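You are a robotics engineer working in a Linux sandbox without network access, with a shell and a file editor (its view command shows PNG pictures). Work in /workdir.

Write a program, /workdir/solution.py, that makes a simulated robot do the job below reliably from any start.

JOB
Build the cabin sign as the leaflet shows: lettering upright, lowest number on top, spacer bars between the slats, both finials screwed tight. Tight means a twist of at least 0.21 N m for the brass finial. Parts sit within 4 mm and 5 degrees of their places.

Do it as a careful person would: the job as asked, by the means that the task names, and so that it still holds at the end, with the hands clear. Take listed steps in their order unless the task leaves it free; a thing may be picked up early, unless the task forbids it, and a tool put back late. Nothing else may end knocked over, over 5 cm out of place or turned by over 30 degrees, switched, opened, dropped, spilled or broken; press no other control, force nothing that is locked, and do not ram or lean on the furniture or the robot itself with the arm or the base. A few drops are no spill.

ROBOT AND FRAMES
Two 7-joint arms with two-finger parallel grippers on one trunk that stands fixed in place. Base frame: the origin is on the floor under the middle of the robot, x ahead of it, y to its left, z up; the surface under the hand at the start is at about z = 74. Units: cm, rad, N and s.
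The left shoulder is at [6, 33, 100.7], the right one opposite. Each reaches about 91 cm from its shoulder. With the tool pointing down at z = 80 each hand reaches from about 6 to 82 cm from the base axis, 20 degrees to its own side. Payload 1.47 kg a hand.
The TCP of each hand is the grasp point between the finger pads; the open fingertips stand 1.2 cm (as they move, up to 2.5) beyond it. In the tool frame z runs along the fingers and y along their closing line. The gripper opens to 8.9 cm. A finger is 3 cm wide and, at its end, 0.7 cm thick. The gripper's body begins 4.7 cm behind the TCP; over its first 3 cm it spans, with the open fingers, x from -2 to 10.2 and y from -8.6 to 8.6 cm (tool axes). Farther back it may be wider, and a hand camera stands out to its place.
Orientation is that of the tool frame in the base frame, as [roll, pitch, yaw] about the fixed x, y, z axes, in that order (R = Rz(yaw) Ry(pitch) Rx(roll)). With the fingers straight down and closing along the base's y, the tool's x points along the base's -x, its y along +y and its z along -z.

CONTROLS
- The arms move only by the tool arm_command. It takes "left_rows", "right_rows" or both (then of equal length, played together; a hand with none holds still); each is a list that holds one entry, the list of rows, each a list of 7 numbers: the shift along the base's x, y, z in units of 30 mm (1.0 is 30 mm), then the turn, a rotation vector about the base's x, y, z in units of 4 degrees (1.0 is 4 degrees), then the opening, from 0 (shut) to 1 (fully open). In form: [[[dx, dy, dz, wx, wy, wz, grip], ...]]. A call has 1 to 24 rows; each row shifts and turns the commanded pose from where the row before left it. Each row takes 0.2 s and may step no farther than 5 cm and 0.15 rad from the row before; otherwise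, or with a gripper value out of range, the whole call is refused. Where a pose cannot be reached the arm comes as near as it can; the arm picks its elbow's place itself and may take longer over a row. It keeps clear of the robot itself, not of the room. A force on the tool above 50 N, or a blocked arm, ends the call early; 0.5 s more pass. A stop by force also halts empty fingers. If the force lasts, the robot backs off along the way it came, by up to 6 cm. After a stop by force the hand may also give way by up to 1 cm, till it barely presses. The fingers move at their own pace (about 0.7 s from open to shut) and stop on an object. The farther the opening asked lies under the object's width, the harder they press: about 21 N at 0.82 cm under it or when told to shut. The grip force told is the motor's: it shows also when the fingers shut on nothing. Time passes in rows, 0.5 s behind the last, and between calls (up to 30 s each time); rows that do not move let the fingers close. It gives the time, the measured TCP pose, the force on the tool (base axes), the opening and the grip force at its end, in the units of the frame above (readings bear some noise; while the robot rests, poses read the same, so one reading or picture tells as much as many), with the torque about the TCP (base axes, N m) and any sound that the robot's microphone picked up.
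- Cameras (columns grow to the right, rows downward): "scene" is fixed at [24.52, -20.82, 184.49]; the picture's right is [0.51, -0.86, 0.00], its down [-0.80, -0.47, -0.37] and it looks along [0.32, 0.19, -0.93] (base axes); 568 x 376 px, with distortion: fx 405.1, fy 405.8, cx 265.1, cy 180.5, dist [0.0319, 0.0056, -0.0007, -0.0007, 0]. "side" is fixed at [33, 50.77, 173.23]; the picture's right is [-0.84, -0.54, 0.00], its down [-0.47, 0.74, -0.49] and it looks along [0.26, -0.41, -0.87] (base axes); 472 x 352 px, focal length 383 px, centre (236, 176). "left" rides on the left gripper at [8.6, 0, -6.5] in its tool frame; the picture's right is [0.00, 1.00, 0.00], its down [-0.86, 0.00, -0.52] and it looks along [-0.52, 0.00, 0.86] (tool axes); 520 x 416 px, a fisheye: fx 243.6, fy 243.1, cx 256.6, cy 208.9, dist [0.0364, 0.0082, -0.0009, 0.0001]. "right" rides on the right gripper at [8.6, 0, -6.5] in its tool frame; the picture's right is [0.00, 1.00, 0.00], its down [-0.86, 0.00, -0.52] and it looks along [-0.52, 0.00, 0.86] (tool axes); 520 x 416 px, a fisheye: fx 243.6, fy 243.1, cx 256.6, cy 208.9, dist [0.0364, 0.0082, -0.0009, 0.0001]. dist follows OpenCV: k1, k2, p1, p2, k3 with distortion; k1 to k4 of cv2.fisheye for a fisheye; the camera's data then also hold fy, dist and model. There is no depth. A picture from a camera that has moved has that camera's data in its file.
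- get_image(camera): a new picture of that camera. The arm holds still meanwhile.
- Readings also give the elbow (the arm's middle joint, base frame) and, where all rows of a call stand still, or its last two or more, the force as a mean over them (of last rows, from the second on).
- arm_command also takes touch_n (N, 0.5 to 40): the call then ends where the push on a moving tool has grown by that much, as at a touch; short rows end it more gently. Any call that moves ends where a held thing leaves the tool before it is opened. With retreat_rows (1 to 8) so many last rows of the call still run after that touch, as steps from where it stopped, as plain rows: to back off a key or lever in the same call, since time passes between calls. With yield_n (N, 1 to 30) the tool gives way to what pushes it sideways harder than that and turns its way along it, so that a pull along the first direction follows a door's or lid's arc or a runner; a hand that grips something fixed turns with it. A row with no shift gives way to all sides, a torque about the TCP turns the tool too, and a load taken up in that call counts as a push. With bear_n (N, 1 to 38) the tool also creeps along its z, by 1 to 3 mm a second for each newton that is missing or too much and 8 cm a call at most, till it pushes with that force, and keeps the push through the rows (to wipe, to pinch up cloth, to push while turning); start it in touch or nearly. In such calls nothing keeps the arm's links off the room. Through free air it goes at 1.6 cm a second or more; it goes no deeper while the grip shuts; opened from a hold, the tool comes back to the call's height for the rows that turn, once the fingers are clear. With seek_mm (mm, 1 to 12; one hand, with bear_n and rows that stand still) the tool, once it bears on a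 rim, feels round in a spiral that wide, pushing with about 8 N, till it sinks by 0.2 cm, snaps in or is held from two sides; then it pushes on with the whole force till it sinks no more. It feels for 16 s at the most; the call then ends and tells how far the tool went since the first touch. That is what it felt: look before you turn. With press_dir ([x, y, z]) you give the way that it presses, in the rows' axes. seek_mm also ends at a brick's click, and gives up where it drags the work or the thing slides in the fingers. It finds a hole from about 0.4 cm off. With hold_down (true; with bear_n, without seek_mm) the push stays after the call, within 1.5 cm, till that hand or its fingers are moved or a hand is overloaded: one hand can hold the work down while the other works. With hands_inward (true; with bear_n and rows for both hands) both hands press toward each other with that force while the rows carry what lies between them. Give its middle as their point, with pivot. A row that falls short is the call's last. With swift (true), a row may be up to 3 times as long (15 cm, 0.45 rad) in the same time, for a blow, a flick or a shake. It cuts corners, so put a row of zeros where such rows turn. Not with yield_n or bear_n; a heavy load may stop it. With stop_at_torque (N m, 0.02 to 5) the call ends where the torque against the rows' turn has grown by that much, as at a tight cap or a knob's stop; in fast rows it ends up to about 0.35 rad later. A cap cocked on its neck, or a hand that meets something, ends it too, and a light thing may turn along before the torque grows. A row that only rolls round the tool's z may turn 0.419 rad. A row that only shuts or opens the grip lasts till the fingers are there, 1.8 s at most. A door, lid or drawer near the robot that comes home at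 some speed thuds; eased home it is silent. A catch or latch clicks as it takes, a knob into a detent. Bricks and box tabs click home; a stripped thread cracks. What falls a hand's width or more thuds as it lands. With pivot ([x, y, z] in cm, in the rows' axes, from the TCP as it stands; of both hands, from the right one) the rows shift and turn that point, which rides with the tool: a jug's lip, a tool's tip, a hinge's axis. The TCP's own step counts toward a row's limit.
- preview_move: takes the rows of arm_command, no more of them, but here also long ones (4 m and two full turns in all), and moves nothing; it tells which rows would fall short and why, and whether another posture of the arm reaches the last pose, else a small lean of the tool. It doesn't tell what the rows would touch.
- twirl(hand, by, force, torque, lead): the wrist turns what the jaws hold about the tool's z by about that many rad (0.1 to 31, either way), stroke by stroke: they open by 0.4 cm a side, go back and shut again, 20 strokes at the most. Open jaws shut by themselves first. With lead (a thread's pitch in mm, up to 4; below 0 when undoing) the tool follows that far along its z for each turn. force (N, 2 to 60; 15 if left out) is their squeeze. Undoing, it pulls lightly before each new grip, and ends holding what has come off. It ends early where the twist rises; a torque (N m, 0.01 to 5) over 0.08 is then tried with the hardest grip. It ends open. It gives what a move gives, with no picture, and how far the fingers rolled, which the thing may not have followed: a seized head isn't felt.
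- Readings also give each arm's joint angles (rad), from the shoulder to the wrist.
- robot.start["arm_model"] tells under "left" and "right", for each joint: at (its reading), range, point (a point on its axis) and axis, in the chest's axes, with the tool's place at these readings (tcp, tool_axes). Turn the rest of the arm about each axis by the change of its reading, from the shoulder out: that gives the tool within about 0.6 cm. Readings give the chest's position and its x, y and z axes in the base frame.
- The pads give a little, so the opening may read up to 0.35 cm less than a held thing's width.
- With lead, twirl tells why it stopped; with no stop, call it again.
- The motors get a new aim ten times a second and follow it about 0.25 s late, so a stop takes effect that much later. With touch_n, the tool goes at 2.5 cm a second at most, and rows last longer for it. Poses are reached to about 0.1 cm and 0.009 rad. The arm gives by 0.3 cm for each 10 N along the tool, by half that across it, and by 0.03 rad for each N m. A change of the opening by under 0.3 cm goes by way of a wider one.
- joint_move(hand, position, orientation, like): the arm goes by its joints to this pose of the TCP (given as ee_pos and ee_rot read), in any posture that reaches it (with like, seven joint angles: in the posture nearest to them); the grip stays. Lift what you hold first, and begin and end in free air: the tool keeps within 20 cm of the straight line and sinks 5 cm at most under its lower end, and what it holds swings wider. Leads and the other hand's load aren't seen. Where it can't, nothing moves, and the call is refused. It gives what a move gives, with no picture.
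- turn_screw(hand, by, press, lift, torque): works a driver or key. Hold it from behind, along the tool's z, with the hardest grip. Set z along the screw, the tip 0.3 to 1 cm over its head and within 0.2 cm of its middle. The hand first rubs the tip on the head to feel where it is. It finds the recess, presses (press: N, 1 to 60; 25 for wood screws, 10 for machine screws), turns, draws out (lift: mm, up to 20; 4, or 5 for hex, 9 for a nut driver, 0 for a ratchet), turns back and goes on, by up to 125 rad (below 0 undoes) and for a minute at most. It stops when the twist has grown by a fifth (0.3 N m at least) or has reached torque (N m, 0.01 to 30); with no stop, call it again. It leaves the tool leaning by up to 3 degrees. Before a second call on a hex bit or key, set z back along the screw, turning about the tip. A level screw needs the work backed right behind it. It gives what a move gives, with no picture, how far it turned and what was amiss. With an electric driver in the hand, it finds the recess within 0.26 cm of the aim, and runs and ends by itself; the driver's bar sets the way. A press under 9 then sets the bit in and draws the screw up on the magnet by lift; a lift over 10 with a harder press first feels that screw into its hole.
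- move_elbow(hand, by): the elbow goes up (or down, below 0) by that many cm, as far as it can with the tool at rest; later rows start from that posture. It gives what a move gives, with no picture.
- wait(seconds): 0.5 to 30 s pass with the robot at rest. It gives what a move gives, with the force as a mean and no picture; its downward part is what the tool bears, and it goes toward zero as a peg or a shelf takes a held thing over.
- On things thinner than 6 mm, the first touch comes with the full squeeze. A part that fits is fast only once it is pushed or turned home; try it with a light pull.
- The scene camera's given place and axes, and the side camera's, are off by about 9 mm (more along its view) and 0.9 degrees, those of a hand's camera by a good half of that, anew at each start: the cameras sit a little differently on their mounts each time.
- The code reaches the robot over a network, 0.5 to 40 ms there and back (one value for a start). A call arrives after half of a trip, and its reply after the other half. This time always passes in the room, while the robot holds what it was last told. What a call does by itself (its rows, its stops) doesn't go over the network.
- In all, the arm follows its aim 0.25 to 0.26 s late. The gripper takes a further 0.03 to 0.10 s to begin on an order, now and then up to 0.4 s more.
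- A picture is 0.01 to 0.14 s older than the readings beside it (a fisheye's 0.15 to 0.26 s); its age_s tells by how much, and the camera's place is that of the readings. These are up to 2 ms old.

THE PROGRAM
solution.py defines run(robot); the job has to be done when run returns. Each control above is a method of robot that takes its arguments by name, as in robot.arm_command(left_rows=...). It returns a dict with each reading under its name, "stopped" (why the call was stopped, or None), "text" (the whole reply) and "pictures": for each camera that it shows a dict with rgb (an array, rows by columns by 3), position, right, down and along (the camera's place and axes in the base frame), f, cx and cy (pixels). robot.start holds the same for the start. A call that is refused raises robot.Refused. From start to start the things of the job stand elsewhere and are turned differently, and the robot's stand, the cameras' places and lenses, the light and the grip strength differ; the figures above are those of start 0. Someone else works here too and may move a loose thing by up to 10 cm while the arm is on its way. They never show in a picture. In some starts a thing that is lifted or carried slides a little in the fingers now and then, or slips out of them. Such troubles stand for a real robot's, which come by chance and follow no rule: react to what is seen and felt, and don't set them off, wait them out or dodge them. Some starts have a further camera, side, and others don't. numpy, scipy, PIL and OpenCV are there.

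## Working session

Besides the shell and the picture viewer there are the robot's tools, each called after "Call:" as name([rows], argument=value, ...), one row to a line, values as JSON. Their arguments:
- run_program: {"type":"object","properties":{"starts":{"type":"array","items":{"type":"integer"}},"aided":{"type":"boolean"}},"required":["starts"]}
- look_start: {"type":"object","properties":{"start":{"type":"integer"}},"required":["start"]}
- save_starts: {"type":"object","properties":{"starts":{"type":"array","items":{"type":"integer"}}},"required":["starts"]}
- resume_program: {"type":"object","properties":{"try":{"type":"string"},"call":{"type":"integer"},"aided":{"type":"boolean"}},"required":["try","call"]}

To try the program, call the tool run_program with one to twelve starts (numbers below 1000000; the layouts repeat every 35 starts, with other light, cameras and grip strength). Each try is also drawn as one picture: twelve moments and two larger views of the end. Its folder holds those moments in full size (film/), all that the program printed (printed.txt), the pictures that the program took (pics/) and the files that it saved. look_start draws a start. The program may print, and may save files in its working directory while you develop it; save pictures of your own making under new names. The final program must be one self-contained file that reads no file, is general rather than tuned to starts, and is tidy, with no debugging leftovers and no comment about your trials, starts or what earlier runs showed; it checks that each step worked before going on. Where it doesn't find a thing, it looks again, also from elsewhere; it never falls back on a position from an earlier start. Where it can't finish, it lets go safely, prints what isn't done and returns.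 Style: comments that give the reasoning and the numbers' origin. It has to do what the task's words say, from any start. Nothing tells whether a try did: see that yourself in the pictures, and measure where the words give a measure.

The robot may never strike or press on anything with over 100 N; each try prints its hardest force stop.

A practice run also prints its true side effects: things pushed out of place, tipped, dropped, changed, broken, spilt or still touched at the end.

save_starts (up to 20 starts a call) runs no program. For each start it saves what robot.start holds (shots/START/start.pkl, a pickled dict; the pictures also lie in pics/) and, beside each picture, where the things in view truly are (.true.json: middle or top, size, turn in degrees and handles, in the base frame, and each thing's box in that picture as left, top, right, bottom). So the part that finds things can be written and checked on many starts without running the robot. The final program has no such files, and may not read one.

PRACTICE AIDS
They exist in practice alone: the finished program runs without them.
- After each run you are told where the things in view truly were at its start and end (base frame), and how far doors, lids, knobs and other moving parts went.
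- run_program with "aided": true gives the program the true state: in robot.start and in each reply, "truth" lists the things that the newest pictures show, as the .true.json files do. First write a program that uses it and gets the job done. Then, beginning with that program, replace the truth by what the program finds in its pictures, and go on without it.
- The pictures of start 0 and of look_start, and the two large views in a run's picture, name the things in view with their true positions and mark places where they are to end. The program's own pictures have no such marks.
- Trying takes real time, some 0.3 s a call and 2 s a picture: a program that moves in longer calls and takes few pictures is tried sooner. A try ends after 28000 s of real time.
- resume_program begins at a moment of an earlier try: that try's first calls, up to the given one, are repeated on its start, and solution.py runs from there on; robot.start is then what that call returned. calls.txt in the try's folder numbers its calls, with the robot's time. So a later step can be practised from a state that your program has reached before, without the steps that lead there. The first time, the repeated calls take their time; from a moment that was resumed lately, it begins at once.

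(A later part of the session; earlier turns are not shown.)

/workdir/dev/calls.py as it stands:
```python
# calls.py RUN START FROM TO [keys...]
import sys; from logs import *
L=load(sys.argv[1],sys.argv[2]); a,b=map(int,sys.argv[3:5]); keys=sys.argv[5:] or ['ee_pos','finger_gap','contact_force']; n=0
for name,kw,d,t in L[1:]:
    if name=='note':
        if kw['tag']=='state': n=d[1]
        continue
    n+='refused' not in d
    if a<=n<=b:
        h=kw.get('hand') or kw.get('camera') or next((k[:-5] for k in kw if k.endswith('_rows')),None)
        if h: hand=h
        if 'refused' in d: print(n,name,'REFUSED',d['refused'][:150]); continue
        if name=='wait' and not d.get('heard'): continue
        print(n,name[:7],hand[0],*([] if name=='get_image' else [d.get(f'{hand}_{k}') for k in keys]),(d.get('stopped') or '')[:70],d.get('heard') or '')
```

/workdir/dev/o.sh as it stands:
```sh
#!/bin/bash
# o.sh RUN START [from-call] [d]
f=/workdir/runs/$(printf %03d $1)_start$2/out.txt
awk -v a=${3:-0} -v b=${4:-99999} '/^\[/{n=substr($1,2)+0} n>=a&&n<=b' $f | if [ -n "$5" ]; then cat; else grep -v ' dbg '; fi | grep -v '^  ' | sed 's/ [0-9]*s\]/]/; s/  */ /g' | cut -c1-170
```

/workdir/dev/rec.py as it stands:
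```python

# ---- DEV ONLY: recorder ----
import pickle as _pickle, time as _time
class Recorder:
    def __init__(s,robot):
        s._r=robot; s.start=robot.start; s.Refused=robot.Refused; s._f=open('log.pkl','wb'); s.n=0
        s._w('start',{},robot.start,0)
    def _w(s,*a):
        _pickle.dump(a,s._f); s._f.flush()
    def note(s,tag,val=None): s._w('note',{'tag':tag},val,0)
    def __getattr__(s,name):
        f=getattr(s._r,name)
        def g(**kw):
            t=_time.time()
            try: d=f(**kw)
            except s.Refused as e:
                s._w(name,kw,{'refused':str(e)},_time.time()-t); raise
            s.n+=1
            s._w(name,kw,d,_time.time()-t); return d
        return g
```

Call:
run_program(starts=[109,144,104,81,82,84,85,87,88,89,36,72])

```text
start 109: the program ran to its end; ended at 1174 s after 581 calls; force stops 0; side effects: none; picture: runs/030_start109/film.png
truly, at the start (base frame, cm): sign plinth middle [57.3, -6.2, 75.8], turned -173.0 degrees; grooved post middle [32.3, -12.9, 76.2], turned -110.0 degrees; grooved post middle [63.3, -26.7, 75.7], turned 9.0 degrees; blue name slat middle [35.0, -27.6, 76.6], turned 177.0 degrees; spacer bar middle [38.3, 41.1, 76.2], turned -180.0 degrees; red name slat middle [35.4, -18.4, 76.6], turned 177.0 degrees; spacer bar middle [38.3, 37.5, 76.2], turned -180.0 degrees; black name slat middle [34.8, -32.2, 76.6], turned 177.0 degrees; spacer bar middle [38.3, 33.9, 76.2], turned -180.0 degrees; green name slat middle [35.2, -23.0, 76.6], turned 177.0 degrees; top rail middle [41.8, 28.1, 76.2], turned -180.0 degrees; brass finial middle [54.5, 41.4, 76.9], turned -46.0 degrees; brass finial middle [54.8, 33.9, 76.9], turned 90.0 degrees; spacer board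 middle [41.8, 33.9, 74.8], turned -90.0 degrees; slat board middle [38.6, -25.4, 75.5], turned -93.0 degrees; cabin sign leaflet middle [71.7, 32.8, 87.3], turned -85.0 degrees
truly, at the end (base frame, cm): sign plinth middle [42.7, -2.1, 75.8], turned 168.0 degrees; grooved post middle [30.0, 0.5, 86.7], turned -14.0 degrees; grooved post middle [55.4, -4.8, 86.7], turned 165.0 degrees; blue name slat middle [42.7, -2.1, 79.4], turned 169.0 degrees; spacer bar middle [42.8, -2.1, 91.4], turned 168.0 degrees; red name slat middle [42.8, -2.1, 84.2], turned 168.0 degrees; spacer bar middle [42.7, -2.1, 86.6], turned 168.0 degrees; black name slat middle [42.7, -2.1, 89.0], turned 168.0 degrees; spacer bar middle [42.6, -2.1, 81.8], turned 168.0 degrees; green name slat middle [42.8, -2.1, 93.8], turned 168.0 degrees; top rail middle [42.8, -2.1, 96.4], turned 169.0 degrees; brass finial middle [30.1, 0.5, 99.1], turned 74.0 degrees; brass finial middle [55.4, -4.8, 99.1], turned -98.0 degrees; green plaque middle [12.1, -70.0, 95.7], turned -180.0 degrees; spacer board middle [41.8, 33.9, 74.8], turned -90.0 degrees; slat board middle [38.6, -25.4, 75.5], turned -93.0 degrees
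[48] drawing the plinth 17 cm nearer
[467] the left hand did not get hold of the finial
[513] the finial did not go in; trying again
[533] the finial is tightened to 0.33 N m
[575] the finial is tightened to 0.33 N m
[578] the sign is built
[581] end; cpu 155 s, wall 1481 s

start 144: the program ran to its end; ended at 1102 s after 531 calls; force stops 0; side effects: none; picture: runs/030_start144/film.png
truly, at the start (base frame, cm): sign plinth middle [57.3, -6.2, 75.8], turned -173.0 degrees; grooved post middle [32.3, -12.9, 76.2], turned -110.0 degrees; grooved post middle [63.3, -26.7, 75.7], turned 9.0 degrees; blue name slat middle [35.0, -27.6, 76.6], turned 177.0 degrees; spacer bar middle [38.3, 41.1, 76.2], turned -180.0 degrees; red name slat middle [35.4, -18.4, 76.6], turned 177.0 degrees; spacer bar middle [38.3, 37.5, 76.2], turned -180.0 degrees; black name slat middle [34.8, -32.2, 76.6], turned 177.0 degrees; spacer bar middle [38.3, 33.9, 76.2], turned -180.0 degrees; green name slat middle [35.2, -23.0, 76.6], turned 177.0 degrees; top rail middle [41.8, 28.1, 76.2], turned -180.0 degrees; brass finial middle [54.5, 41.4, 76.9], turned -46.0 degrees; brass finial middle [54.8, 33.9, 76.9], turned 90.0 degrees; spacer board middle [41.8, 33.9, 74.8], turned -90.0 degrees; cabin sign leaflet middle [71.7, 32.8, 87.3], turned -85.0 degrees; slat board middle [38.6, -25.4, 75.5], turned -93.0 degrees
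truly, at the end (base frame, cm): sign plinth middle [42.9, -2.1, 75.8], turned 168.0 degrees; grooved post middle [30.2, 0.6, 86.7], turned -15.0 degrees; grooved post middle [55.6, -4.8, 86.7], turned 165.0 degrees; blue name slat middle [43.0, -2.1, 79.4], turned 168.0 degrees; spacer bar middle [42.9, -2.1, 91.4], turned 168.0 degrees; red name slat middle [42.8, -2.1, 84.2], turned 168.0 degrees; spacer bar middle [43.0, -2.2, 86.6], turned 168.0 degrees; black name slat middle [42.9, -2.1, 89.0], turned 168.0 degrees; spacer bar middle [42.9, -2.1, 81.8], turned 168.0 degrees; green name slat middle [43.0, -2.2, 93.8], turned 168.0 degrees; top rail middle [43.0, -2.2, 96.4], turned 169.0 degrees; brass finial middle [30.2, 0.6, 99.1], turned 114.0 degrees; brass finial middle [55.6, -4.8, 99.1], turned -115.0 degrees; green plaque middle [12.1, -70.0, 95.7], turned -180.0 degrees; spacer board middle [41.8, 33.9, 74.8], turned -90.0 degrees; slat board middle [38.6, -25.4, 75.5], turned -93.0 degrees
[48] drawing the plinth 17 cm nearer
[106] the post did not go in; trying again
[483] the finial is tightened to 0.33 N m
[525] the finial is tightened to 0.33 N m
[528] the sign is built
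[531] end; cpu 137 s, wall 1431 s

start 104: the program ran to its end; ended at 1184 s after 560 calls; force stops 0; side effects: none; picture: runs/030_start104/film.png
truly, at the start (base frame, cm): sign plinth middle [45.5, 6.7, 75.8], turned 79.0 degrees; grooved post middle [76.4, -4.3, 85.3], turned 157.0 degrees; grooved post middle [73.3, 4.8, 75.7], turned -114.0 degrees; blue name slat middle [52.3, -25.0, 76.6], turned -180.0 degrees; spacer bar middle [52.5, 47.3, 76.2], turned 178.0 degrees; red name slat middle [52.3, -15.8, 76.6], turned -180.0 degrees; spacer bar middle [52.3, 43.8, 76.2], turned 178.0 degrees; black name slat middle [58.5, -35.7, 75.0], turned 170.0 degrees; spacer bar middle [52.2, 40.2, 76.2], turned 178.0 degrees; green name slat middle [52.3, -20.4, 76.6], turned -180.0 degrees; top rail middle [55.4, 34.2, 76.2], turned 178.0 degrees; brass finial middle [68.9, 45.7, 76.9], turned 88.0 degrees; brass finial middle [68.6, 39.5, 76.9], turned 88.0 degrees; slat board middle [55.8, -22.7, 75.5], turned -90.0 degrees; spacer board middle [55.7, 40.0, 74.8], turned -92.0 degrees
truly, at the end (base frame, cm): sign plinth middle [45.5, 6.7, 75.8], turned 79.0 degrees; grooved post middle [43.1, -6.1, 86.7], turned 77.0 degrees; grooved post middle [47.9, 19.4, 86.7], turned -104.0 degrees; blue name slat middle [45.5, 6.7, 79.4], turned -100.0 degrees; spacer bar middle [45.5, 6.7, 91.4], turned -100.0 degrees; red name slat middle [45.5, 6.7, 84.2], turned -100.0 degrees; spacer bar middle [45.5, 6.8, 86.6], turned -100.0 degrees; black name slat middle [45.5, 6.7, 89.0], turned 80.0 degrees; spacer bar middle [45.5, 6.7, 81.8], turned -100.0 degrees; green name slat middle [45.5, 6.7, 93.8], turned -100.0 degrees; top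 rail middle [45.6, 6.7, 96.4], turned -100.0 degrees; brass finial middle [43.1, -6.0, 99.1], turned 119.0 degrees; brass finial middle [47.9, 19.4, 99.1], turned 90.0 degrees; green plaque middle [27.1, -65.0, 95.7], turned -180.0 degrees; lacquer spray can middle [-7.0, -62.0, 103.8], turned -180.0 degrees
truly, parts that move: lacquer spray button slides from 0 (shut) to 3 (open) mm: -0 at the start, -0 to -0 on the way, -0 at the end
[97] no free way for the left arm
[321] the slat 14 did not go in; trying again
[490] the finial is tightened to 0.33 N m
[518] the finial has been moved to a free spot
[555] the finial is tightened to 0.33 N m
[558] the sign is built
[560] end; cpu 149 s, wall 1522 s

start 81: the program ran to its end; ended at 1301 s after 663 calls; force stops 0; side effects: none; picture: runs/030_start81/film.png
truly, at the start (base frame, cm): sign plinth middle [65.2, 4.2, 75.8], turned -92.0 degrees; grooved post middle [54.3, -7.6, 75.7], turned 3.0 degrees; grooved post middle [79.2, -18.6, 75.7], turned 4.0 degrees; blue name slat middle [57.3, -30.0, 76.6], turned -180.0 degrees; spacer bar middle [58.4, 41.6, 76.2], turned 178.0 degrees; red name slat middle [57.3, -20.8, 76.6], turned -180.0 degrees; spacer bar middle [58.3, 38.0, 76.2], turned 178.0 degrees; black name slat middle [63.3, -40.7, 75.8], turned 5.0 degrees; spacer bar middle [58.1, 34.4, 76.2], turned 178.0 degrees; green name slat middle [57.3, -25.4, 76.6], turned -180.0 degrees; top rail middle [61.4, 28.4, 76.2], turned 178.0 degrees; brass finial middle [76.4, 41.2, 76.9], turned -151.0 degrees; brass finial middle [74.6, 33.7, 76.9], turned 88.0 degrees
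truly, at the end (base frame, cm): sign plinth middle [57.7, 4.2, 75.8], turned -111.0 degrees; grooved post middle [53.1, -7.8, 86.7], turned 66.0 degrees; grooved post middle [62.5, 16.3, 86.7], turned -115.0 degrees; blue name slat middle [57.8, 4.3, 79.4], turned -111.0 degrees; spacer bar middle [57.8, 4.2, 91.4], turned 69.0 degrees; red name slat middle [57.8, 4.2, 84.2], turned -111.0 degrees; spacer bar middle [57.8, 4.2, 86.6], turned 69.0 degrees; black name slat middle [57.8, 4.3, 89.0], turned 69.0 degrees; spacer bar middle [57.7, 4.1, 81.8], turned 69.0 degrees; green name slat middle [57.8, 4.3, 93.8], turned -111.0 degrees; top rail middle [57.9, 4.2, 96.4], turned 69.0 degrees; brass finial middle [53.1, -7.7, 99.1], turned -88.0 degrees; brass finial middle [62.5, 16.3, 99.1], turned -86.0 degrees; green plaque middle [32.1, -70.0, 95.7], turned -180.0 degrees; lacquer spray can middle [-2.0, -67.0, 103.8], turned -180.0 degrees
[54] drawing the plinth 3 cm nearer
[94] the post has been moved to a free spot
[94] drawing the plinth 12 cm nearer
[482] the rail did not go in; trying again
[533] the finial did not go in; trying again
[540] the finial did not go in; trying again
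[547] the finial did not go in; trying again
[556] the finial did not go in; trying again
[563] the finial did not go in; trying again
[584] the finial is tightened to 0.33 N m
[598] the left hand did not get hold of the finial
[657] the finial is tightened to 0.33 N m
[660] the sign is built
[662] end; cpu 161 s, wall 1614 s

start 82: the program ran to its end; ended at 1257 s after 634 calls; force stops 0; side effects: none; picture: runs/030_start82/film.png
truly, at the start (base frame, cm): sign plinth middle [67.2, 7.4, 75.8], turned 82.0 degrees; grooved post middle [80.6, 9.0, 75.7], turned 28.0 degrees; grooved post middle [66.2, -34.4, 76.2], turned 81.0 degrees; blue name slat middle [57.4, -24.6, 76.6], turned -177.0 degrees; spacer bar middle [58.3, 45.2, 76.2], turned 179.0 degrees; red name slat middle [57.0, -15.4, 76.6], turned -177.0 degrees; spacer bar middle [58.3, 41.6, 76.2], turned 179.0 degrees; black name slat middle [57.6, -29.2, 76.6], turned -177.0 degrees; spacer bar middle [58.2, 38.0, 76.2], turned 179.0 degrees; green name slat middle [57.2, -20.0, 76.6], turned -177.0 degrees; top rail middle [61.7, 54.8, 74.6], turned 167.0 degrees; brass finial middle [74.8, 44.0, 76.9], turned 89.0 degrees; brass finial middle [74.7, 37.8, 76.9], turned 89.0 degrees; spacer board middle [61.7, 37.9, 74.8], turned -91.0 degrees; slat board middle [60.8, -22.1, 75.5], turned -87.0 degrees
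truly, at the end (base frame, cm): sign plinth middle [60.7, 7.4, 75.8], turned 67.0 degrees; grooved post middle [65.7, 19.4, 86.7], turned -116.0 degrees; grooved post middle [55.7, -4.6, 86.7], turned 65.0 degrees; blue name slat middle [60.7, 7.3, 79.4], turned -112.0 degrees; spacer bar middle [60.7, 7.4, 91.4], turned 68.0 degrees; red name slat middle [60.7, 7.4, 84.2], turned 68.0 degrees; spacer bar middle [60.7, 7.4, 86.6], turned -112.0 degrees; black name slat middle [60.7, 7.5, 89.0], turned -112.0 degrees; spacer bar middle [60.7, 7.3, 81.8], turned 68.0 degrees; green name slat middle [60.7, 7.5, 93.8], turned -112.0 degrees; top rail middle [60.7, 7.4, 96.4], turned -112.0 degrees; brass finial middle [55.8, -4.5, 99.1], turned -107.0 degrees; brass finial middle [65.7, 19.4, 99.1], turned -140.0 degrees; green plaque middle [32.1, -65.0, 95.7], turned -180.0 degrees; lacquer spray button middle [-2.0, -62.0, 114.0], slid to -0.0 (shut 0.0, open 0.3); lacquer spray can middle [-2.0, -62.0, 103.8], turned -180.0 degrees
truly, parts that move: lacquer spray button slides from 0 (shut) to 3 (open) mm: -0 at the start, -0 to -0 on the way, -0 at the end
[50] drawing the plinth 3 cm nearer
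[71] drawing the plinth 10 cm nearer
[267] the slat 18 did not go in; trying again
[382] the spacer did not go in; trying again
[584] the finial is tightened to 0.33 N m
[628] the finial is tightened to 0.33 N m
[631] the sign is built
[634] end; cpu 156 s, wall 1580 s

start 84: the program ran to its end; ended at 1236 s after 604 calls; force stops 0; side effects: none; picture: runs/030_start84/film.png
truly, at the start (base frame, cm): sign plinth middle [69.8, 11.3, 75.8], turned -4.0 degrees; grooved post middle [76.3, -9.1, 75.7], turned -127.0 degrees; grooved post middle [77.3, 0.1, 75.7], turned -117.0 degrees; blue name slat middle [52.3, -20.0, 76.6], turned 180.0 degrees; spacer bar middle [52.0, 51.3, 76.2], turned 177.0 degrees; red name slat middle [52.3, -10.8, 76.6], turned 180.0 degrees; spacer bar middle [51.8, 47.7, 76.2], turned 177.0 degrees; black name slat middle [52.3, -24.6, 76.6], turned 180.0 degrees; spacer bar middle [51.7, 44.1, 76.2], turned 177.0 degrees; green name slat middle [52.3, -15.4, 76.6], turned 180.0 degrees; top rail middle [54.8, 38.1, 76.2], turned 177.0 degrees; brass finial middle [68.5, 49.4, 76.9], turned 87.0 degrees; brass finial middle [68.1, 43.2, 76.9], turned 87.0 degrees; slat board middle [55.8, -17.7, 75.5], turned -90.0 degrees; spacer board middle [55.1, 43.9, 74.8], turned -93.0 degrees
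truly, at the end (base frame, cm): sign plinth middle [54.1, 9.1, 75.8], turned 19.0 degrees; grooved post middle [41.8, 4.9, 86.7], turned 16.0 degrees; grooved post middle [66.4, 13.2, 86.7], turned -164.0 degrees; blue name slat middle [54.2, 9.1, 79.4], turned -161.0 degrees; spacer bar middle [54.2, 9.1, 91.4], turned -161.0 degrees; red name slat middle [54.2, 9.1, 84.2], turned -161.0 degrees; spacer bar middle [54.2, 9.1, 86.6], turned -161.0 degrees; black name slat middle [54.2, 9.1, 89.0], turned -161.0 degrees; spacer bar middle [54.1, 9.0, 81.8], turned -161.0 degrees; green name slat middle [54.2, 9.1, 93.8], turned -161.0 degrees; top rail middle [54.2, 9.1, 96.4], turned -161.0 degrees; brass finial middle [41.8, 4.9, 99.1], turned 126.0 degrees; brass finial middle [66.4, 13.2, 99.1], turned -173.0 degrees; green plaque middle [27.0, -60.0, 95.7], turned 180.0 degrees; lacquer spray can middle [-7.0, -57.0, 103.8], turned 180.0 degrees
truly, parts that move: lacquer spray button slides from 0 (shut) to 3 (open) mm: -0 at the start, -0 to -0 on the way, -0 at the end
[50] drawing the plinth 15 cm nearer
[75] drawing the plinth 3 cm nearer
[96] drawing the plinth 11 cm nearer
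[145] the post did not go in; trying again
[163] no hand can draw the post out
[551] the finial is tightened to 0.33 N m
[579] the finial did not go in; trying again
[599] the finial is tightened to 0.33 N m
[602] the sign is built
[604] end; cpu 182 s, wall 1558 s

start 85: the program ran to its end; ended at 1293 s after 649 calls; force stops 0; side effects: none; picture: runs/030_start85/film.png
truly, at the start (base frame, cm): sign plinth middle [57.2, -0.3, 75.8], turned -92.0 degrees; grooved post middle [77.5, -38.6, 76.1], turned -38.0 degrees; grooved post middle [75.1, -18.5, 75.7], turned -159.0 degrees; blue name slat middle [52.3, -35.0, 76.6], turned -180.0 degrees; spacer bar middle [52.3, 35.5, 76.2], turned -180.0 degrees; red name slat middle [52.3, -25.8, 76.6], turned -180.0 degrees; spacer bar middle [52.3, 31.9, 76.2], turned -180.0 degrees; black name slat middle [51.1, -45.1, 75.8], turned -177.0 degrees; spacer bar middle [52.3, 28.3, 76.2], turned -180.0 degrees; green name slat middle [52.3, -30.4, 76.6], turned -180.0 degrees; top rail middle [43.8, 9.5, 75.6], turned -97.0 degrees; brass finial middle [68.8, 34.5, 76.9], turned 90.0 degrees; brass finial middle [68.8, 28.3, 76.9], turned 90.0 degrees; slat board middle [55.8, -32.7, 75.5], turned -90.0 degrees; spacer board middle [55.8, 28.3, 74.8], turned -90.0 degrees
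truly, at the end (base frame, cm): sign plinth middle [57.2, -0.4, 75.8], turned -92.0 degrees; grooved post middle [57.6, 12.6, 86.7], turned -94.0 degrees; grooved post middle [56.8, -13.3, 86.7], turned 85.0 degrees; blue name slat middle [57.2, -0.2, 79.4], turned -92.0 degrees; spacer bar middle [57.2, -0.3, 91.4], turned 88.0 degrees; red name slat middle [57.2, -0.3, 84.2], turned -92.0 degrees; spacer bar middle [57.2, -0.4, 86.6], turned 88.0 degrees; black name slat middle [57.2, -0.3, 89.0], turned -92.0 degrees; spacer bar middle [57.2, -0.3, 81.8], turned 89.0 degrees; green name slat middle [57.2, -0.3, 93.8], turned -92.0 degrees; top rail middle [57.2, -0.3, 96.4], turned -91.0 degrees; brass finial middle [56.8, -13.3, 99.1], turned -8.0 degrees; brass finial middle [57.6, 12.6, 99.1], turned 98.0 degrees; green plaque middle [27.1, -75.0, 95.7], turned -180.0 degrees
truly, parts that move: lacquer spray button slides from 0 (shut) to 3 (open) mm: -0 at the start, -0 to -0 on the way, -0 at the end
[81] the post did not go in; trying again
[502] the finial did not go in; trying again
[509] the finial did not go in; trying again
[516] the finial did not go in; trying again
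[539] the finial is tightened to 0.33 N m
[565] the finial has been moved to a free spot
[577] the right hand did not get hold of the finial
[642] the finial is tightened to 0.33 N m
[645] the sign is built
[647] end; cpu 188 s, wall 1623 s

start 87: the program ran to its end; ended at 1132 s after 540 calls; force stops 0; side effects: none; picture: runs/030_start87/film.png
truly, at the start (base frame, cm): sign plinth middle [49.8, 10.1, 75.8], turned 15.0 degrees; grooved post middle [55.6, -8.6, 76.1], turned -69.0 degrees; grooved post middle [50.0, -38.0, 76.1], turned 125.0 degrees; blue name slat middle [45.0, -24.6, 76.6], turned 178.0 degrees; spacer bar middle [46.1, 46.8, 76.2], turned 0.0 degrees; red name slat middle [45.3, -15.4, 76.6], turned 178.0 degrees; spacer bar middle [48.5, 42.9, 76.2], turned 174.0 degrees; black name slat middle [44.8, -29.2, 76.6], turned 178.0 degrees; spacer bar middle [48.2, 39.3, 76.2], turned 174.0 degrees; green name slat middle [45.1, -20.0, 76.6], turned 178.0 degrees; top rail middle [46.0, 34.1, 76.2], turned -7.0 degrees; brass finial middle [65.2, 43.8, 76.9], turned 84.0 degrees; brass finial middle [64.6, 37.6, 76.9], turned 84.0 degrees; slat board middle [48.5, -22.5, 75.5], turned -92.0 degrees
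truly, at the end (base frame, cm): sign plinth middle [49.8, 10.1, 75.8], turned 15.0 degrees; grooved post middle [62.3, 13.5, 86.7], turned -168.0 degrees; grooved post middle [37.3, 6.7, 86.7], turned 12.0 degrees; blue name slat middle [49.7, 10.1, 79.4], turned -164.0 degrees; spacer bar middle [49.8, 10.1, 91.4], turned 16.0 degrees; red name slat middle [49.8, 10.1, 84.2], turned -164.0 degrees; spacer bar middle [49.8, 10.1, 86.6], turned -164.0 degrees; black name slat middle [49.9, 10.1, 89.0], turned 16.0 degrees; spacer bar middle [49.7, 10.1, 81.8], turned -164.0 degrees; green name slat middle [49.8, 10.1, 93.8], turned -164.0 degrees; top rail middle [49.9, 10.1, 96.4], turned 16.0 degrees; brass finial middle [37.3, 6.7, 99.1], turned 91.0 degrees; brass finial middle [62.3, 13.5, 99.1], turned -120.0 degrees; green plaque middle [22.0, -65.0, 95.7], turned 180.0 degrees
[106] the post is not where it was
[155] there is no room to draw the slat 18 out
[492] the finial is tightened to 0.33 N m
[534] the finial is tightened to 0.33 N m
[537] the sign is built
[539] end; cpu 257 s, wall 1596 s

start 88: the program ran to its end; ended at 1134 s after 548 calls; force stops 0; side effects: none; picture: runs/030_start88/film.png
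truly, at the start (base frame, cm): sign plinth middle [48.4, 3.7, 75.8], turned -1.0 degrees; grooved post middle [27.5, -12.2, 75.7], turned 61.0 degrees; grooved post middle [58.0, -33.0, 76.1], turned 180.0 degrees; blue name slat middle [36.6, -30.1, 76.6], turned -180.0 degrees; spacer bar middle [39.1, 41.8, 76.2], turned 175.0 degrees; red name slat middle [36.6, -20.9, 76.6], turned -180.0 degrees; spacer bar middle [34.5, 38.2, 76.2], turned -5.0 degrees; black name slat middle [36.6, -34.7, 76.6], turned -180.0 degrees; spacer bar middle [38.5, 34.6, 76.2], turned 175.0 degrees; green name slat middle [36.6, -25.5, 76.6], turned -180.0 degrees; top rail middle [41.5, 28.5, 76.2], turned 175.0 degrees; brass finial middle [57.0, 38.0, 76.9], turned -72.0 degrees; brass finial middle [55.0, 33.2, 76.9], turned 85.0 degrees; spacer board middle [42.0, 34.3, 74.8], turned -95.0 degrees; slat board middle [40.0, -27.8, 75.5], turned -90.0 degrees; cabin sign leaflet middle [71.4, 35.6, 87.3], turned -88.0 degrees
truly, at the end (base frame, cm): sign plinth middle [48.4, 3.7, 75.8], turned -1.0 degrees; grooved post middle [61.4, 3.6, 86.7], turned 177.0 degrees; grooved post middle [35.4, 3.9, 86.7], turned -4.0 degrees; blue name slat middle [48.3, 3.7, 79.4], turned 180.0 degrees; spacer bar middle [48.4, 3.8, 91.4], turned 180.0 degrees; red name slat middle [48.4, 3.7, 84.2], turned 180.0 degrees; spacer bar middle [48.3, 3.7, 81.8], turned -1.0 degrees; black name slat middle [48.4, 3.7, 89.0], turned 180.0 degrees; spacer bar middle [48.4, 3.7, 86.6], turned 180.0 degrees; green name slat middle [48.4, 3.8, 93.8], turned 180.0 degrees; top rail middle [48.4, 3.7, 96.4], turned 180.0 degrees; brass finial middle [35.4, 3.9, 99.1], turned 87.0 degrees; brass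 finial middle [61.4, 3.6, 99.1], turned -112.0 degrees; green plaque middle [12.1, -70.0, 95.7], turned -180.0 degrees; spacer board middle [42.0, 34.3, 74.8], turned -95.0 degrees; slat board middle [40.0, -27.8, 75.5], turned -90.0 degrees
[99] the post is not where it was
[148] the post has shifted in the fingers
[500] the finial is tightened to 0.33 N m
[543] the finial is tightened to 0.32 N m
[546] the sign is built
[548] end; cpu 149 s, wall 1471 s

start 89: the program ran to its end; ended at 1094 s after 531 calls; force stops 0; side effects: none; picture: runs/030_start89/film.png
truly, at the start (base frame, cm): sign plinth middle [53.2, -7.8, 75.8], turned 54.0 degrees; grooved post middle [66.9, -52.4, 75.7], turned -111.0 degrees; grooved post middle [68.2, -22.5, 75.7], turned 68.0 degrees; blue name slat middle [52.3, -40.0, 76.6], turned -180.0 degrees; spacer bar middle [51.5, 30.9, 76.2], turned 173.0 degrees; red name slat middle [52.3, -30.8, 76.6], turned -180.0 degrees; spacer bar middle [51.1, 27.3, 76.2], turned 173.0 degrees; black name slat middle [48.8, -49.4, 76.4], turned -150.0 degrees; spacer bar middle [50.7, 23.7, 76.2], turned 173.0 degrees; green name slat middle [52.3, -35.4, 76.6], turned -180.0 degrees; top rail middle [53.5, 17.5, 76.2], turned 173.0 degrees; brass finial middle [67.8, 28.0, 76.9], turned 83.0 degrees; brass finial middle [68.4, 22.7, 76.9], turned -8.0 degrees; spacer board middle [54.2, 23.3, 74.8], turned -97.0 degrees; slat board middle [55.8, -37.7, 75.5], turned -90.0 degrees
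truly, at the end (base frame, cm): sign plinth middle [53.2, -7.8, 75.8], turned 54.0 degrees; grooved post middle [45.6, -18.3, 86.7], turned 51.0 degrees; grooved post middle [60.7, 2.8, 86.7], turned -128.0 degrees; blue name slat middle [53.2, -7.7, 79.4], turned -125.0 degrees; spacer bar middle [53.2, -7.8, 91.4], turned -125.0 degrees; red name slat middle [53.2, -7.8, 84.2], turned -125.0 degrees; spacer bar middle [53.2, -7.8, 86.6], turned 55.0 degrees; black name slat middle [53.2, -7.8, 89.0], turned 55.0 degrees; spacer bar middle [53.1, -7.9, 81.8], turned -125.0 degrees; green name slat middle [53.2, -7.7, 93.8], turned -125.0 degrees; top rail middle [53.3, -7.8, 96.4], turned -125.0 degrees; brass finial middle [45.7, -18.3, 99.1], turned -103.0 degrees; brass finial middle [60.7, 2.8, 99.1], turned 32.0 degrees; green plaque middle [27.1, -80.0, 95.7], turned -180.0 degrees
[481] the finial is tightened to 0.33 N m
[525] the finial is tightened to 0.33 N m
[528] the sign is built
[531] end; cpu 134 s, wall 1397 s

start 36: the program ran to its end; ended at 1082 s after 528 calls; force stops 0; side effects: none; picture: runs/030_start36/film.png
truly, at the start (base frame, cm): sign plinth middle [48.1, 5.2, 75.8], turned -25.0 degrees; grooved post middle [68.2, -12.9, 75.7], turned -70.0 degrees; grooved post middle [72.9, -36.8, 75.8], turned 26.0 degrees; blue name slat middle [47.3, -35.0, 76.6], turned -180.0 degrees; spacer bar middle [46.4, 35.0, 76.2], turned -179.0 degrees; red name slat middle [47.3, -25.8, 76.6], turned -180.0 degrees; spacer bar middle [46.3, 32.4, 76.2], turned -179.0 degrees; black name slat middle [57.9, -44.3, 75.8], turned -171.0 degrees; spacer bar middle [46.4, 28.8, 76.2], turned -179.0 degrees; green name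 slat middle [47.3, -30.4, 76.6], turned -180.0 degrees; top rail middle [50.0, 23.1, 76.2], turned -179.0 degrees; brass finial middle [62.8, 35.4, 76.9], turned 91.0 degrees; brass finial middle [62.9, 29.2, 76.9], turned 91.0 degrees; slat board middle [50.8, -32.7, 75.5], turned -90.0 degrees; spacer board middle [49.9, 28.9, 74.8], turned -89.0 degrees; cabin sign leaflet middle [79.8, 29.0, 87.3], turned -92.0 degrees
truly, at the end (base frame, cm): sign plinth middle [48.1, 5.2, 75.8], turned -25.0 degrees; grooved post middle [59.8, -0.3, 86.7], turned 152.0 degrees; grooved post middle [36.3, 10.8, 86.7], turned -28.0 degrees; blue name slat middle [48.0, 5.3, 79.4], turned 155.0 degrees; spacer bar middle [48.0, 5.2, 91.4], turned 155.0 degrees; red name slat middle [48.1, 5.2, 84.2], turned 155.0 degrees; spacer bar middle [48.1, 5.2, 86.6], turned 155.0 degrees; black name slat middle [48.1, 5.2, 89.0], turned 155.0 degrees; spacer bar middle [48.1, 5.2, 81.8], turned 155.0 degrees; green name slat middle [48.1, 5.2, 93.8], turned 155.0 degrees; top rail middle [48.1, 5.1, 96.4], turned 155.0 degrees; brass finial middle [36.3, 10.8, 99.1], turned -109.0 degrees; brass finial middle [59.8, -0.3, 99.1], turned 104.0 degrees; green plaque middle [22.1, -75.0, 95.7], turned -180.0 degrees
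[465] the finial is tightened to 0.33 N m
[494] the finial did not go in; trying again
[501] the finial did not go in; trying again
[522] the finial is tightened to 0.33 N m
[525] the sign is built
[528] end; cpu 129 s, wall 1377 s

start 72: the program ran to its end; ended at 1107 s after 529 calls; force stops 0; side effects: none; picture: runs/030_start72/film.png
truly, at the start (base frame, cm): sign plinth middle [50.8, 5.5, 75.8], turned 33.0 degrees; grooved post middle [46.8, -43.1, 75.7], turned 95.0 degrees; grooved post middle [70.6, -4.2, 75.7], turned 61.0 degrees; blue name slat middle [46.6, -28.4, 76.6], turned 180.0 degrees; spacer bar middle [47.6, 40.8, 76.2], turned -177.0 degrees; red name slat middle [46.6, -19.2, 76.6], turned 180.0 degrees; spacer bar middle [47.8, 37.2, 76.2], turned -177.0 degrees; black name slat middle [46.6, -33.0, 76.6], turned 180.0 degrees; spacer bar middle [48.0, 33.6, 76.2], turned -177.0 degrees; green name slat middle [46.6, -23.8, 76.6], turned 180.0 degrees; top rail middle [51.8, 28.0, 76.2], turned -177.0 degrees; brass finial middle [65.3, 42.0, 76.9], turned -143.0 degrees; brass finial middle [65.7, 33.9, 76.9], turned 26.0 degrees; spacer board middle [51.5, 33.8, 74.8], turned -87.0 degrees; cabin sign leaflet middle [81.5, 33.2, 87.3], turned -91.0 degrees; slat board middle [50.1, -26.1, 75.5], turned -90.0 degrees
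truly, at the end (base frame, cm): sign plinth middle [50.8, 5.5, 75.8], turned 33.0 degrees; grooved post middle [40.0, -1.6, 86.7], turned 30.0 degrees; grooved post middle [61.7, 12.6, 86.7], turned -150.0 degrees; blue name slat middle [50.9, 5.6, 79.4], turned -146.0 degrees; spacer bar middle [50.9, 5.5, 91.4], turned -146.0 degrees; red name slat middle [50.9, 5.5, 84.2], turned -146.0 degrees; spacer bar middle [50.8, 5.5, 86.6], turned -146.0 degrees; black name slat middle [50.9, 5.5, 89.0], turned -146.0 degrees; spacer bar middle [50.9, 5.5, 81.8], turned -146.0 degrees; green name slat middle [50.9, 5.5, 93.8], turned -146.0 degrees; top rail middle [50.8, 5.5, 96.4], turned -146.0 degrees; brass finial middle [61.7, 12.6, 99.1], turned -90.0 degrees; brass finial middle [40.0, -1.6, 99.1], turned 36.0 degrees; green plaque middle [22.0, -70.0, 95.7], turned 180.0 degrees
[145] the slat 18 has slipped out of the fingers
[481] the finial is tightened to 0.33 N m
[523] the finial is tightened to 0.33 N m
[526] the sign is built
[529] end; cpu 129 s, wall 1392 s
```

View /workdir/runs/030_start109/film.png

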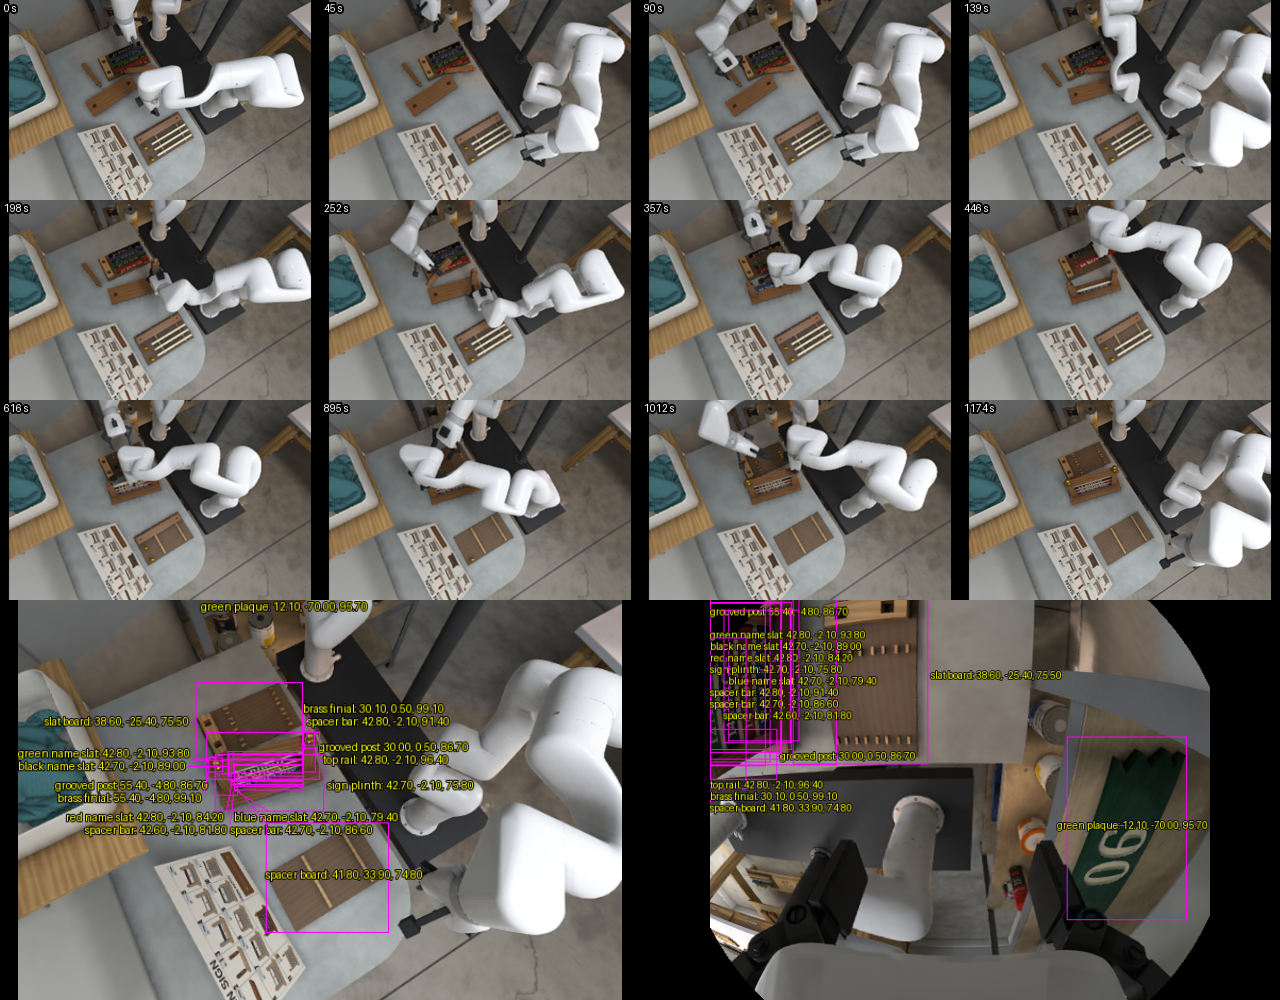

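```bash
cd /workdir && for a in "109 460 470" "81 590 600" "85 570 580"; do echo "== $a"; set -- $a; dev/o.sh 30 $1 $2 $(($3+25)) d | grep -v "track [^f]\|dbg ->" | cut -c1-130 | head -9; (cd dev; python calls.py 30 $a | cut -c1-140); done
```

```text
== 109 460 470
[461] dbg track finial [19.69 0.65 0.56]
[467] the left hand did not get hold of the finial
[480] dbg track finial [-20.29 0.02 0.08]
[480] dbg track finial [63.99 0.74 0.63]
[480] dbg finial [0.35 0.78 0.25 0.21 0.31 0.23 0.19 0.32 0.28 0.35]
[480] review finial [50. 27.26 77.55] True lost
[480] == checkpoint finial
[490] dbg finial [0.79 0.76 0.02 0.31 0.08 0.09 0.21 0.1 0.17 0.15]
[490] dbg track finial [59.35 0.7 0.58]
461 get_ima l  
462 arm_com l [54.67, 33.94, 85.62] 4.72 [-0.7, -0.3, 0.9]  
463 arm_com l [54.8, 33.87, 85.62] 4.67 [0.3, 0.2, 0.6]  
464 arm_com l [54.87, 33.77, 78.56] 4.67 [0.0, -0.2, -0.4]  
465 arm_com l [54.87, 33.77, 78.55] 0.0 [-0.1, -0.3, -0.2]  
466 arm_com l [54.87, 33.78, 78.55] 4.67 [-0.3, 0.3, -0.2]  
467 arm_com l [54.9, 33.79, 85.7] 4.67 [0.1, -0.4, -0.8]  
470 joint_m l [48.5, 44.94, 103.34] 4.67 [-0.6, 0.2, 0.5]  
== 81 590 600
[592] dbg track finial [21.59 0.7 0.5 ]
[598] the left hand did not get hold of the finial
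[610] dbg track finial [-21.56 0.01 0.04]
[610] dbg finial [0.35 0.15 0.27 0.25 0.38 0.36 0.32 0.28 0.27 0.23 0.74 0.24 0.24 0.24 0.21 0.22 0.21 0.31 0.29]
[610] review finial [69.25 36.55 77.55] True lost
[610] == checkpoint finial
[621] dbg finial [0.77 0.74 0.22 0.18 0.21 0.2 0.18 0.21 0.2 0.29]
[621] dbg track finial [56.3 0.67 0.52]
[624] dbg track finial [19.85 0.65 0.5 ]
590 arm_com l [76.38, 41.23, 85.54] 8.87 [-0.6, 0.1, 0.5]  
592 get_ima l  
593 arm_com l [76.39, 41.23, 85.55] 4.67 [0.7, 0.3, 0.7]  
594 arm_com l [76.39, 41.24, 85.7] 4.67 [0.4, -1.0, 0.5]  
595 arm_com l [76.37, 41.15, 78.73] 4.67 [-0.4, 0.6, -0.6]  
596 arm_com l [76.35, 41.15, 78.68] 0.0 [0.6, -0.4, 0.0]  
597 arm_com l [76.35, 41.15, 78.68] 4.72 [0.4, 0.8, 0.2]  
598 arm_com l [76.41, 41.07, 85.35] 4.72 [-1.2, 0.1, -1.2]  
== 85 570 580
[571] dbg track finial [23.94 0.67 0.51]
[577] the right hand did not get hold of the finial
[592] dbg track finial [-30.11 -0.02 -0.03]
[592] dbg finial [0.35 0.72 0.33 0.27 0.47 0.26 0.45 0.26 0.46 0.26]
[592] review finial [44.18 4.81 76.75] True lost
[592] == checkpoint finial
[603] dbg finial [0.7 0.67 0.17 0.29 0.2 0.31 0.3 0.4 0.18 0.17]
[603] dbg track finial [39.02 0.65 0.6 ]
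571 get_ima r  
572 arm_com r [44.5, 11.0, 84.84] 4.73 [-0.1, 0.2, -0.4]  
573 arm_com r [44.57, 10.84, 84.86] 4.73 [0.5, 0.2, -0.1]  
574 arm_com r [44.53, 10.86, 77.92] 4.69 [-0.2, 0.2, -0.5]  
575 arm_com r [44.53, 10.85, 77.93] 0.0 [0.0, -0.1, 1.1]  
576 arm_com r [44.53, 10.85, 77.93] 4.7 [-0.8, -0.2, -0.2]  
577 arm_com r [44.6, 10.96, 84.8] 4.7 [-0.3, -0.3, -0.4]  
580 joint_m r [43.1, 3.06, 92.74] 4.7 [0.6, -0.2, -0.5]  
```

```bash
cd /workdir && dev/o.sh 30 81 522 580 | cut -c1-130;  dev/o.sh 30 85 492 530 | cut -c1-130; dev/o.sh 30 84 160 215 | cut -c1-110; dev/o.sh 30 87 150 200 | cut -c1-110;  dev/o.sh 30 104 88 125 | cut -c1-110
```

```text
[526] off [-0.05 -0. 2.18] turn [ 0.15 -0.58 -0.2 ] hold [-0.14 0.05 1.07] mouths [62.59 16.08]
[530] off [-0.11 -0.06 2.4 ] turn [-0.13 0.05 -0.16] hold [-0.16 0.03 1.07] mouths [62.62 16.08]
[531] at 0.3 [ 0.07 -0.03 0.33]
[533] entered [ 0.07 0.08 -0.01] [-0.1 0.7 0.7] [ 0.02 0.02 -0.01]
[533] the finial did not go in; trying again
[537] off [-0.09 -0.06 2.27] turn [ 0.24 -0.23 0.34] hold [-0.15 0.04 1.06] mouths [62.63 16.08]
[538] at 0.3 [-0.04 0.14 0.44]
[540] entered [ 0.11 0.15 -0.02] [-0.2 0.2 0.3] [ 0. 0.02 -0.01]
[540] the finial did not go in; trying again
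[544] off [-0.13 -0. 2.49] turn [ 0.17 -0.32 -0.16] hold [-0.13 0.03 1.03] mouths [62.62 16.09]
[545] at 0.3 [ 0.17 -0.22 0.39]
[547] entered [ 0.22 -0.17 -0. ] [ 0.6 -0.2 0.8] [0. 0. 0.]
[547] the finial did not go in; trying again
[553] off [0.06 0.01 2.4 ] turn [ 0.09 -0.39 0.33] hold [-0.05 0.05 1.03] mouths [62.54 16.23]
[554] at 0.3 [-0.12 0.13 0.21]
[556] entered [-0.07 0.13 0.03] [ 0.2 0.1 -0.1] [0.03 0.04 0.02]
[556] the finial did not go in; trying again
[560] off [-0.16 -0. 2.42] turn [-0.34 -0.17 0.34] hold [-0.06 0.05 1.06] mouths [62.56 16.23]
[561] at 0.3 [0.14 0.25 0.22]
[563] entered [ 0.24 0.18 -0.03] [0.1 0.2 0.1] [ 0.04 0.03 -0.01]
[563] the finial did not go in; trying again
[567] off [-0.05 0.11 2.47] turn [ 0.19 -0.01 -0.15] hold [-0.05 0.06 1.03] mouths [62.53 16.23]
[568] at 0.3 [-0.08 -0.14 0.29]
[570] entered [-0.08 -0.28 -0.39] [-0.4 -0.1 -0.2] [-0.01 -0.02 0.01]
[574] pull 0.54 [-0.24 1.1 -3.98]
[579] plumb None [ 0.1 -0.22 0.55] [0.06 0.05 0.93] [-0.6 -0.4 -2. ]
[580] twirl None 15.882 None [-0. -0.09 0.68]
[495] off [-0.17 0.1 2.18] turn [ 0.06 0.04 -0.28] hold [ 0.05 -0.01 1.12] mouths [57.7 12.66]
[499] off [ 0.03 -0.02 2.32] turn [0.06 0.04 0.22] hold [ 0.04 -0.03 1.12] mouths [57.69 12.66]
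[500] at 0.3 [0.13 0.09 0.48]
[502] entered [ 0.14 0.1 -0.01] [-0.3 0.3 0.9] [0. 0.02 0. ]
[502] the finial did not go in; trying again
[506] off [-0.12 -0.06 2.47] turn [ 0.03 0.04 -0.3 ] hold [ 0.06 -0.02 1.11] mouths [57.69 12.66]
[507] at 0.3 [0.17 0.03 0.23]
[509] entered [0.16 0.07 0.01] [-0.8 0.5 0.7] [0.01 0. 0.01]
[509] the finial did not go in; trying again
[513] off [ 0.07 -0.04 2.37] turn [0.15 0.1 0.18] hold [ 0.03 -0.03 1.12] mouths [57.69 12.64]
[514] at 0.3 [ 0.08 -0.17 0.39]
[516] entered [ 0.12 -0.18 -0.01] [ 0. 0.2 -0.1] [0.01 0.02 0. ]
[516] the finial did not go in; trying again
[522] off [-0.09 0.2 2.51] turn [0.14 0.13 0.16] hold [-0. -0.05 1.11] mouths [57.72 12.6 ]
[523] at 0.3 [-0.08 -0.12 0.27]
[525] entered [-0.12 -0.07 -0.38] [1. 0.2 0.7] [ 0. 0.03 -0.01]
[529] pull 0.79 [ 0.22 0.17 -4.24]
[161] built True [-0.01 0.03 0. ] [-0.01 0.03 -0.07]
[161] == checkpoint post
[163] no hand can take the post to its place
[163] no hand can draw the post out
[176] review post [77.04 -0.28 75.7 ] True lost
[176] == checkpoint post
[153] built True [-0.01 -0.02 0. ] [ 0.07 -0.14 -0.14]
[153] == checkpoint blue
[155] no hand can take the slat 18 to its place
[155] there is no room to draw the slat 18 out
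[169] review slat 18 [ 44.82 -24.66 76.6 ] True lost
[169] == checkpoint blue
[195] off [ 0.03 -0. 4.52] [-0.01 0.16 4.42] turn [-0.11 -0.25 0.41] hold [-0.17 -0.02 2.41] mouths [38.22 7.0
[199] off [-0.02 -0.05 0.67] [-0.02 -0.02 0.72] turn [0.24 0.12 0.07] hold [-0.18 -0.01 2.42] mouths [38.22 7.
[200] at 0.3 [-0.03 -0.04 0.2 ] [-0.03 -0.02 0.23]
[95] the left arm cannot draw back
[97] no free way for the left arm
[113] review plinth [45.37 6.71 75.8 ] True lost
[113] == checkpoint post
[121] off [0.03 0.81 1.68] turn [ 0.06 -1.65 -0.06] hold [4.8 0.05 8.3 ] mouths [43.08 -6.18]
[125] off [-0.02 0.15 0.6 ] turn [ 0.09 -0.36 -0.2 ] hold [4.8 0.05 8.27] mouths [43.09 -6.14]
```

```bash
cd /workdir && cat dev/build.py && wc -l src/* && grep -n "DEBUG\|CHECKPOINT\|RESTORE" src/* | head -60
```

```text
# usage: build.py [final | RUN START CHECKPOINT_CALL]
import sys,glob,re,pickle,base64,zlib; sys.path.insert(0,'/workdir/dev')
src=''.join(open(f).read().rstrip('\n')+'\n' if i==0 else '\n\n'+open(f).read().strip('\n')+'\n' for i,f in enumerate(sorted(glob.glob('/workdir/src/*.py'))))
if sys.argv[1:]==['final']:
    src=''.join(l for l in src.splitlines(True) if not re.match(r'\s*(DEBUG\.append|CHECKPOINT|RESTORE|print\(f?" )',l))
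    open('/workdir/solution.py','w').write(src); sys.exit()
state,call=None,0
if len(sys.argv)>1:
    from logs import load
    cks=[d for n,kw,d,t in load(sys.argv[1],sys.argv[2]) if n=='note' and kw['tag']=='ck']
    print([(t,n) for t,n,_ in cks])
    tag,call,state=[c for c in cks if len(sys.argv)<4 or c[1]<=int(sys.argv[3])][-1]; print('resume at call',call,tag)
blob=base64.b64encode(zlib.compress(pickle.dumps(state))).decode()
open('/workdir/solution.py','w').write(src+open('/workdir/dev/rec.py').read()+open('/workdir/dev/hooks.py').read()+f'_STATE=_pickle.loads(_zl.decompress(_b64.b64decode("{blob}"))); _CALL0={call}\n')
compile(open('/workdir/solution.py').read(),'solution.py','exec')
    94 src/a_geom.py
    78 src/b_kin.py
   252 src/c_shapes.py
   231 src/d_arm.py
   189 src/e_cell.py
   159 src/f_view.py
   150 src/g_fit.py
   386 src/h_find.py
   215 src/i_look.py
   147 src/j_grasp.py
   364 src/k_hands.py
   153 src/l_site.py
   360 src/m_sign.py
  2778 total
src/h_find.py:235:    DEBUG.append((kind, np.round([m for m, _ in tried], 2)))
src/h_find.py:337:        DEBUG.append(("groove", darker, seen, "tenon", round(sense, 2)))
src/h_find.py:341:        DEBUG.append(("text", sense))
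src/h_find.py:362:    DEBUG.append(("track", thing.kind, np.round([best[0], *best[2:]], 2)))
src/h_find.py:370:    DEBUG.append(("   ->", np.round([best[0], *best[2:]], 2), np.round(apart(before, best[1]), 3)))
src/l_site.py:91:            DEBUG.append(("pull", round(totals.min(), 2), round(best[0], 2), *ends[0, :, :2]))
src/m_sign.py:332:                    CHECKPOINT(self, self.to_do()[0])
src/m_sign.py:353:    RESTORE(builder)
```

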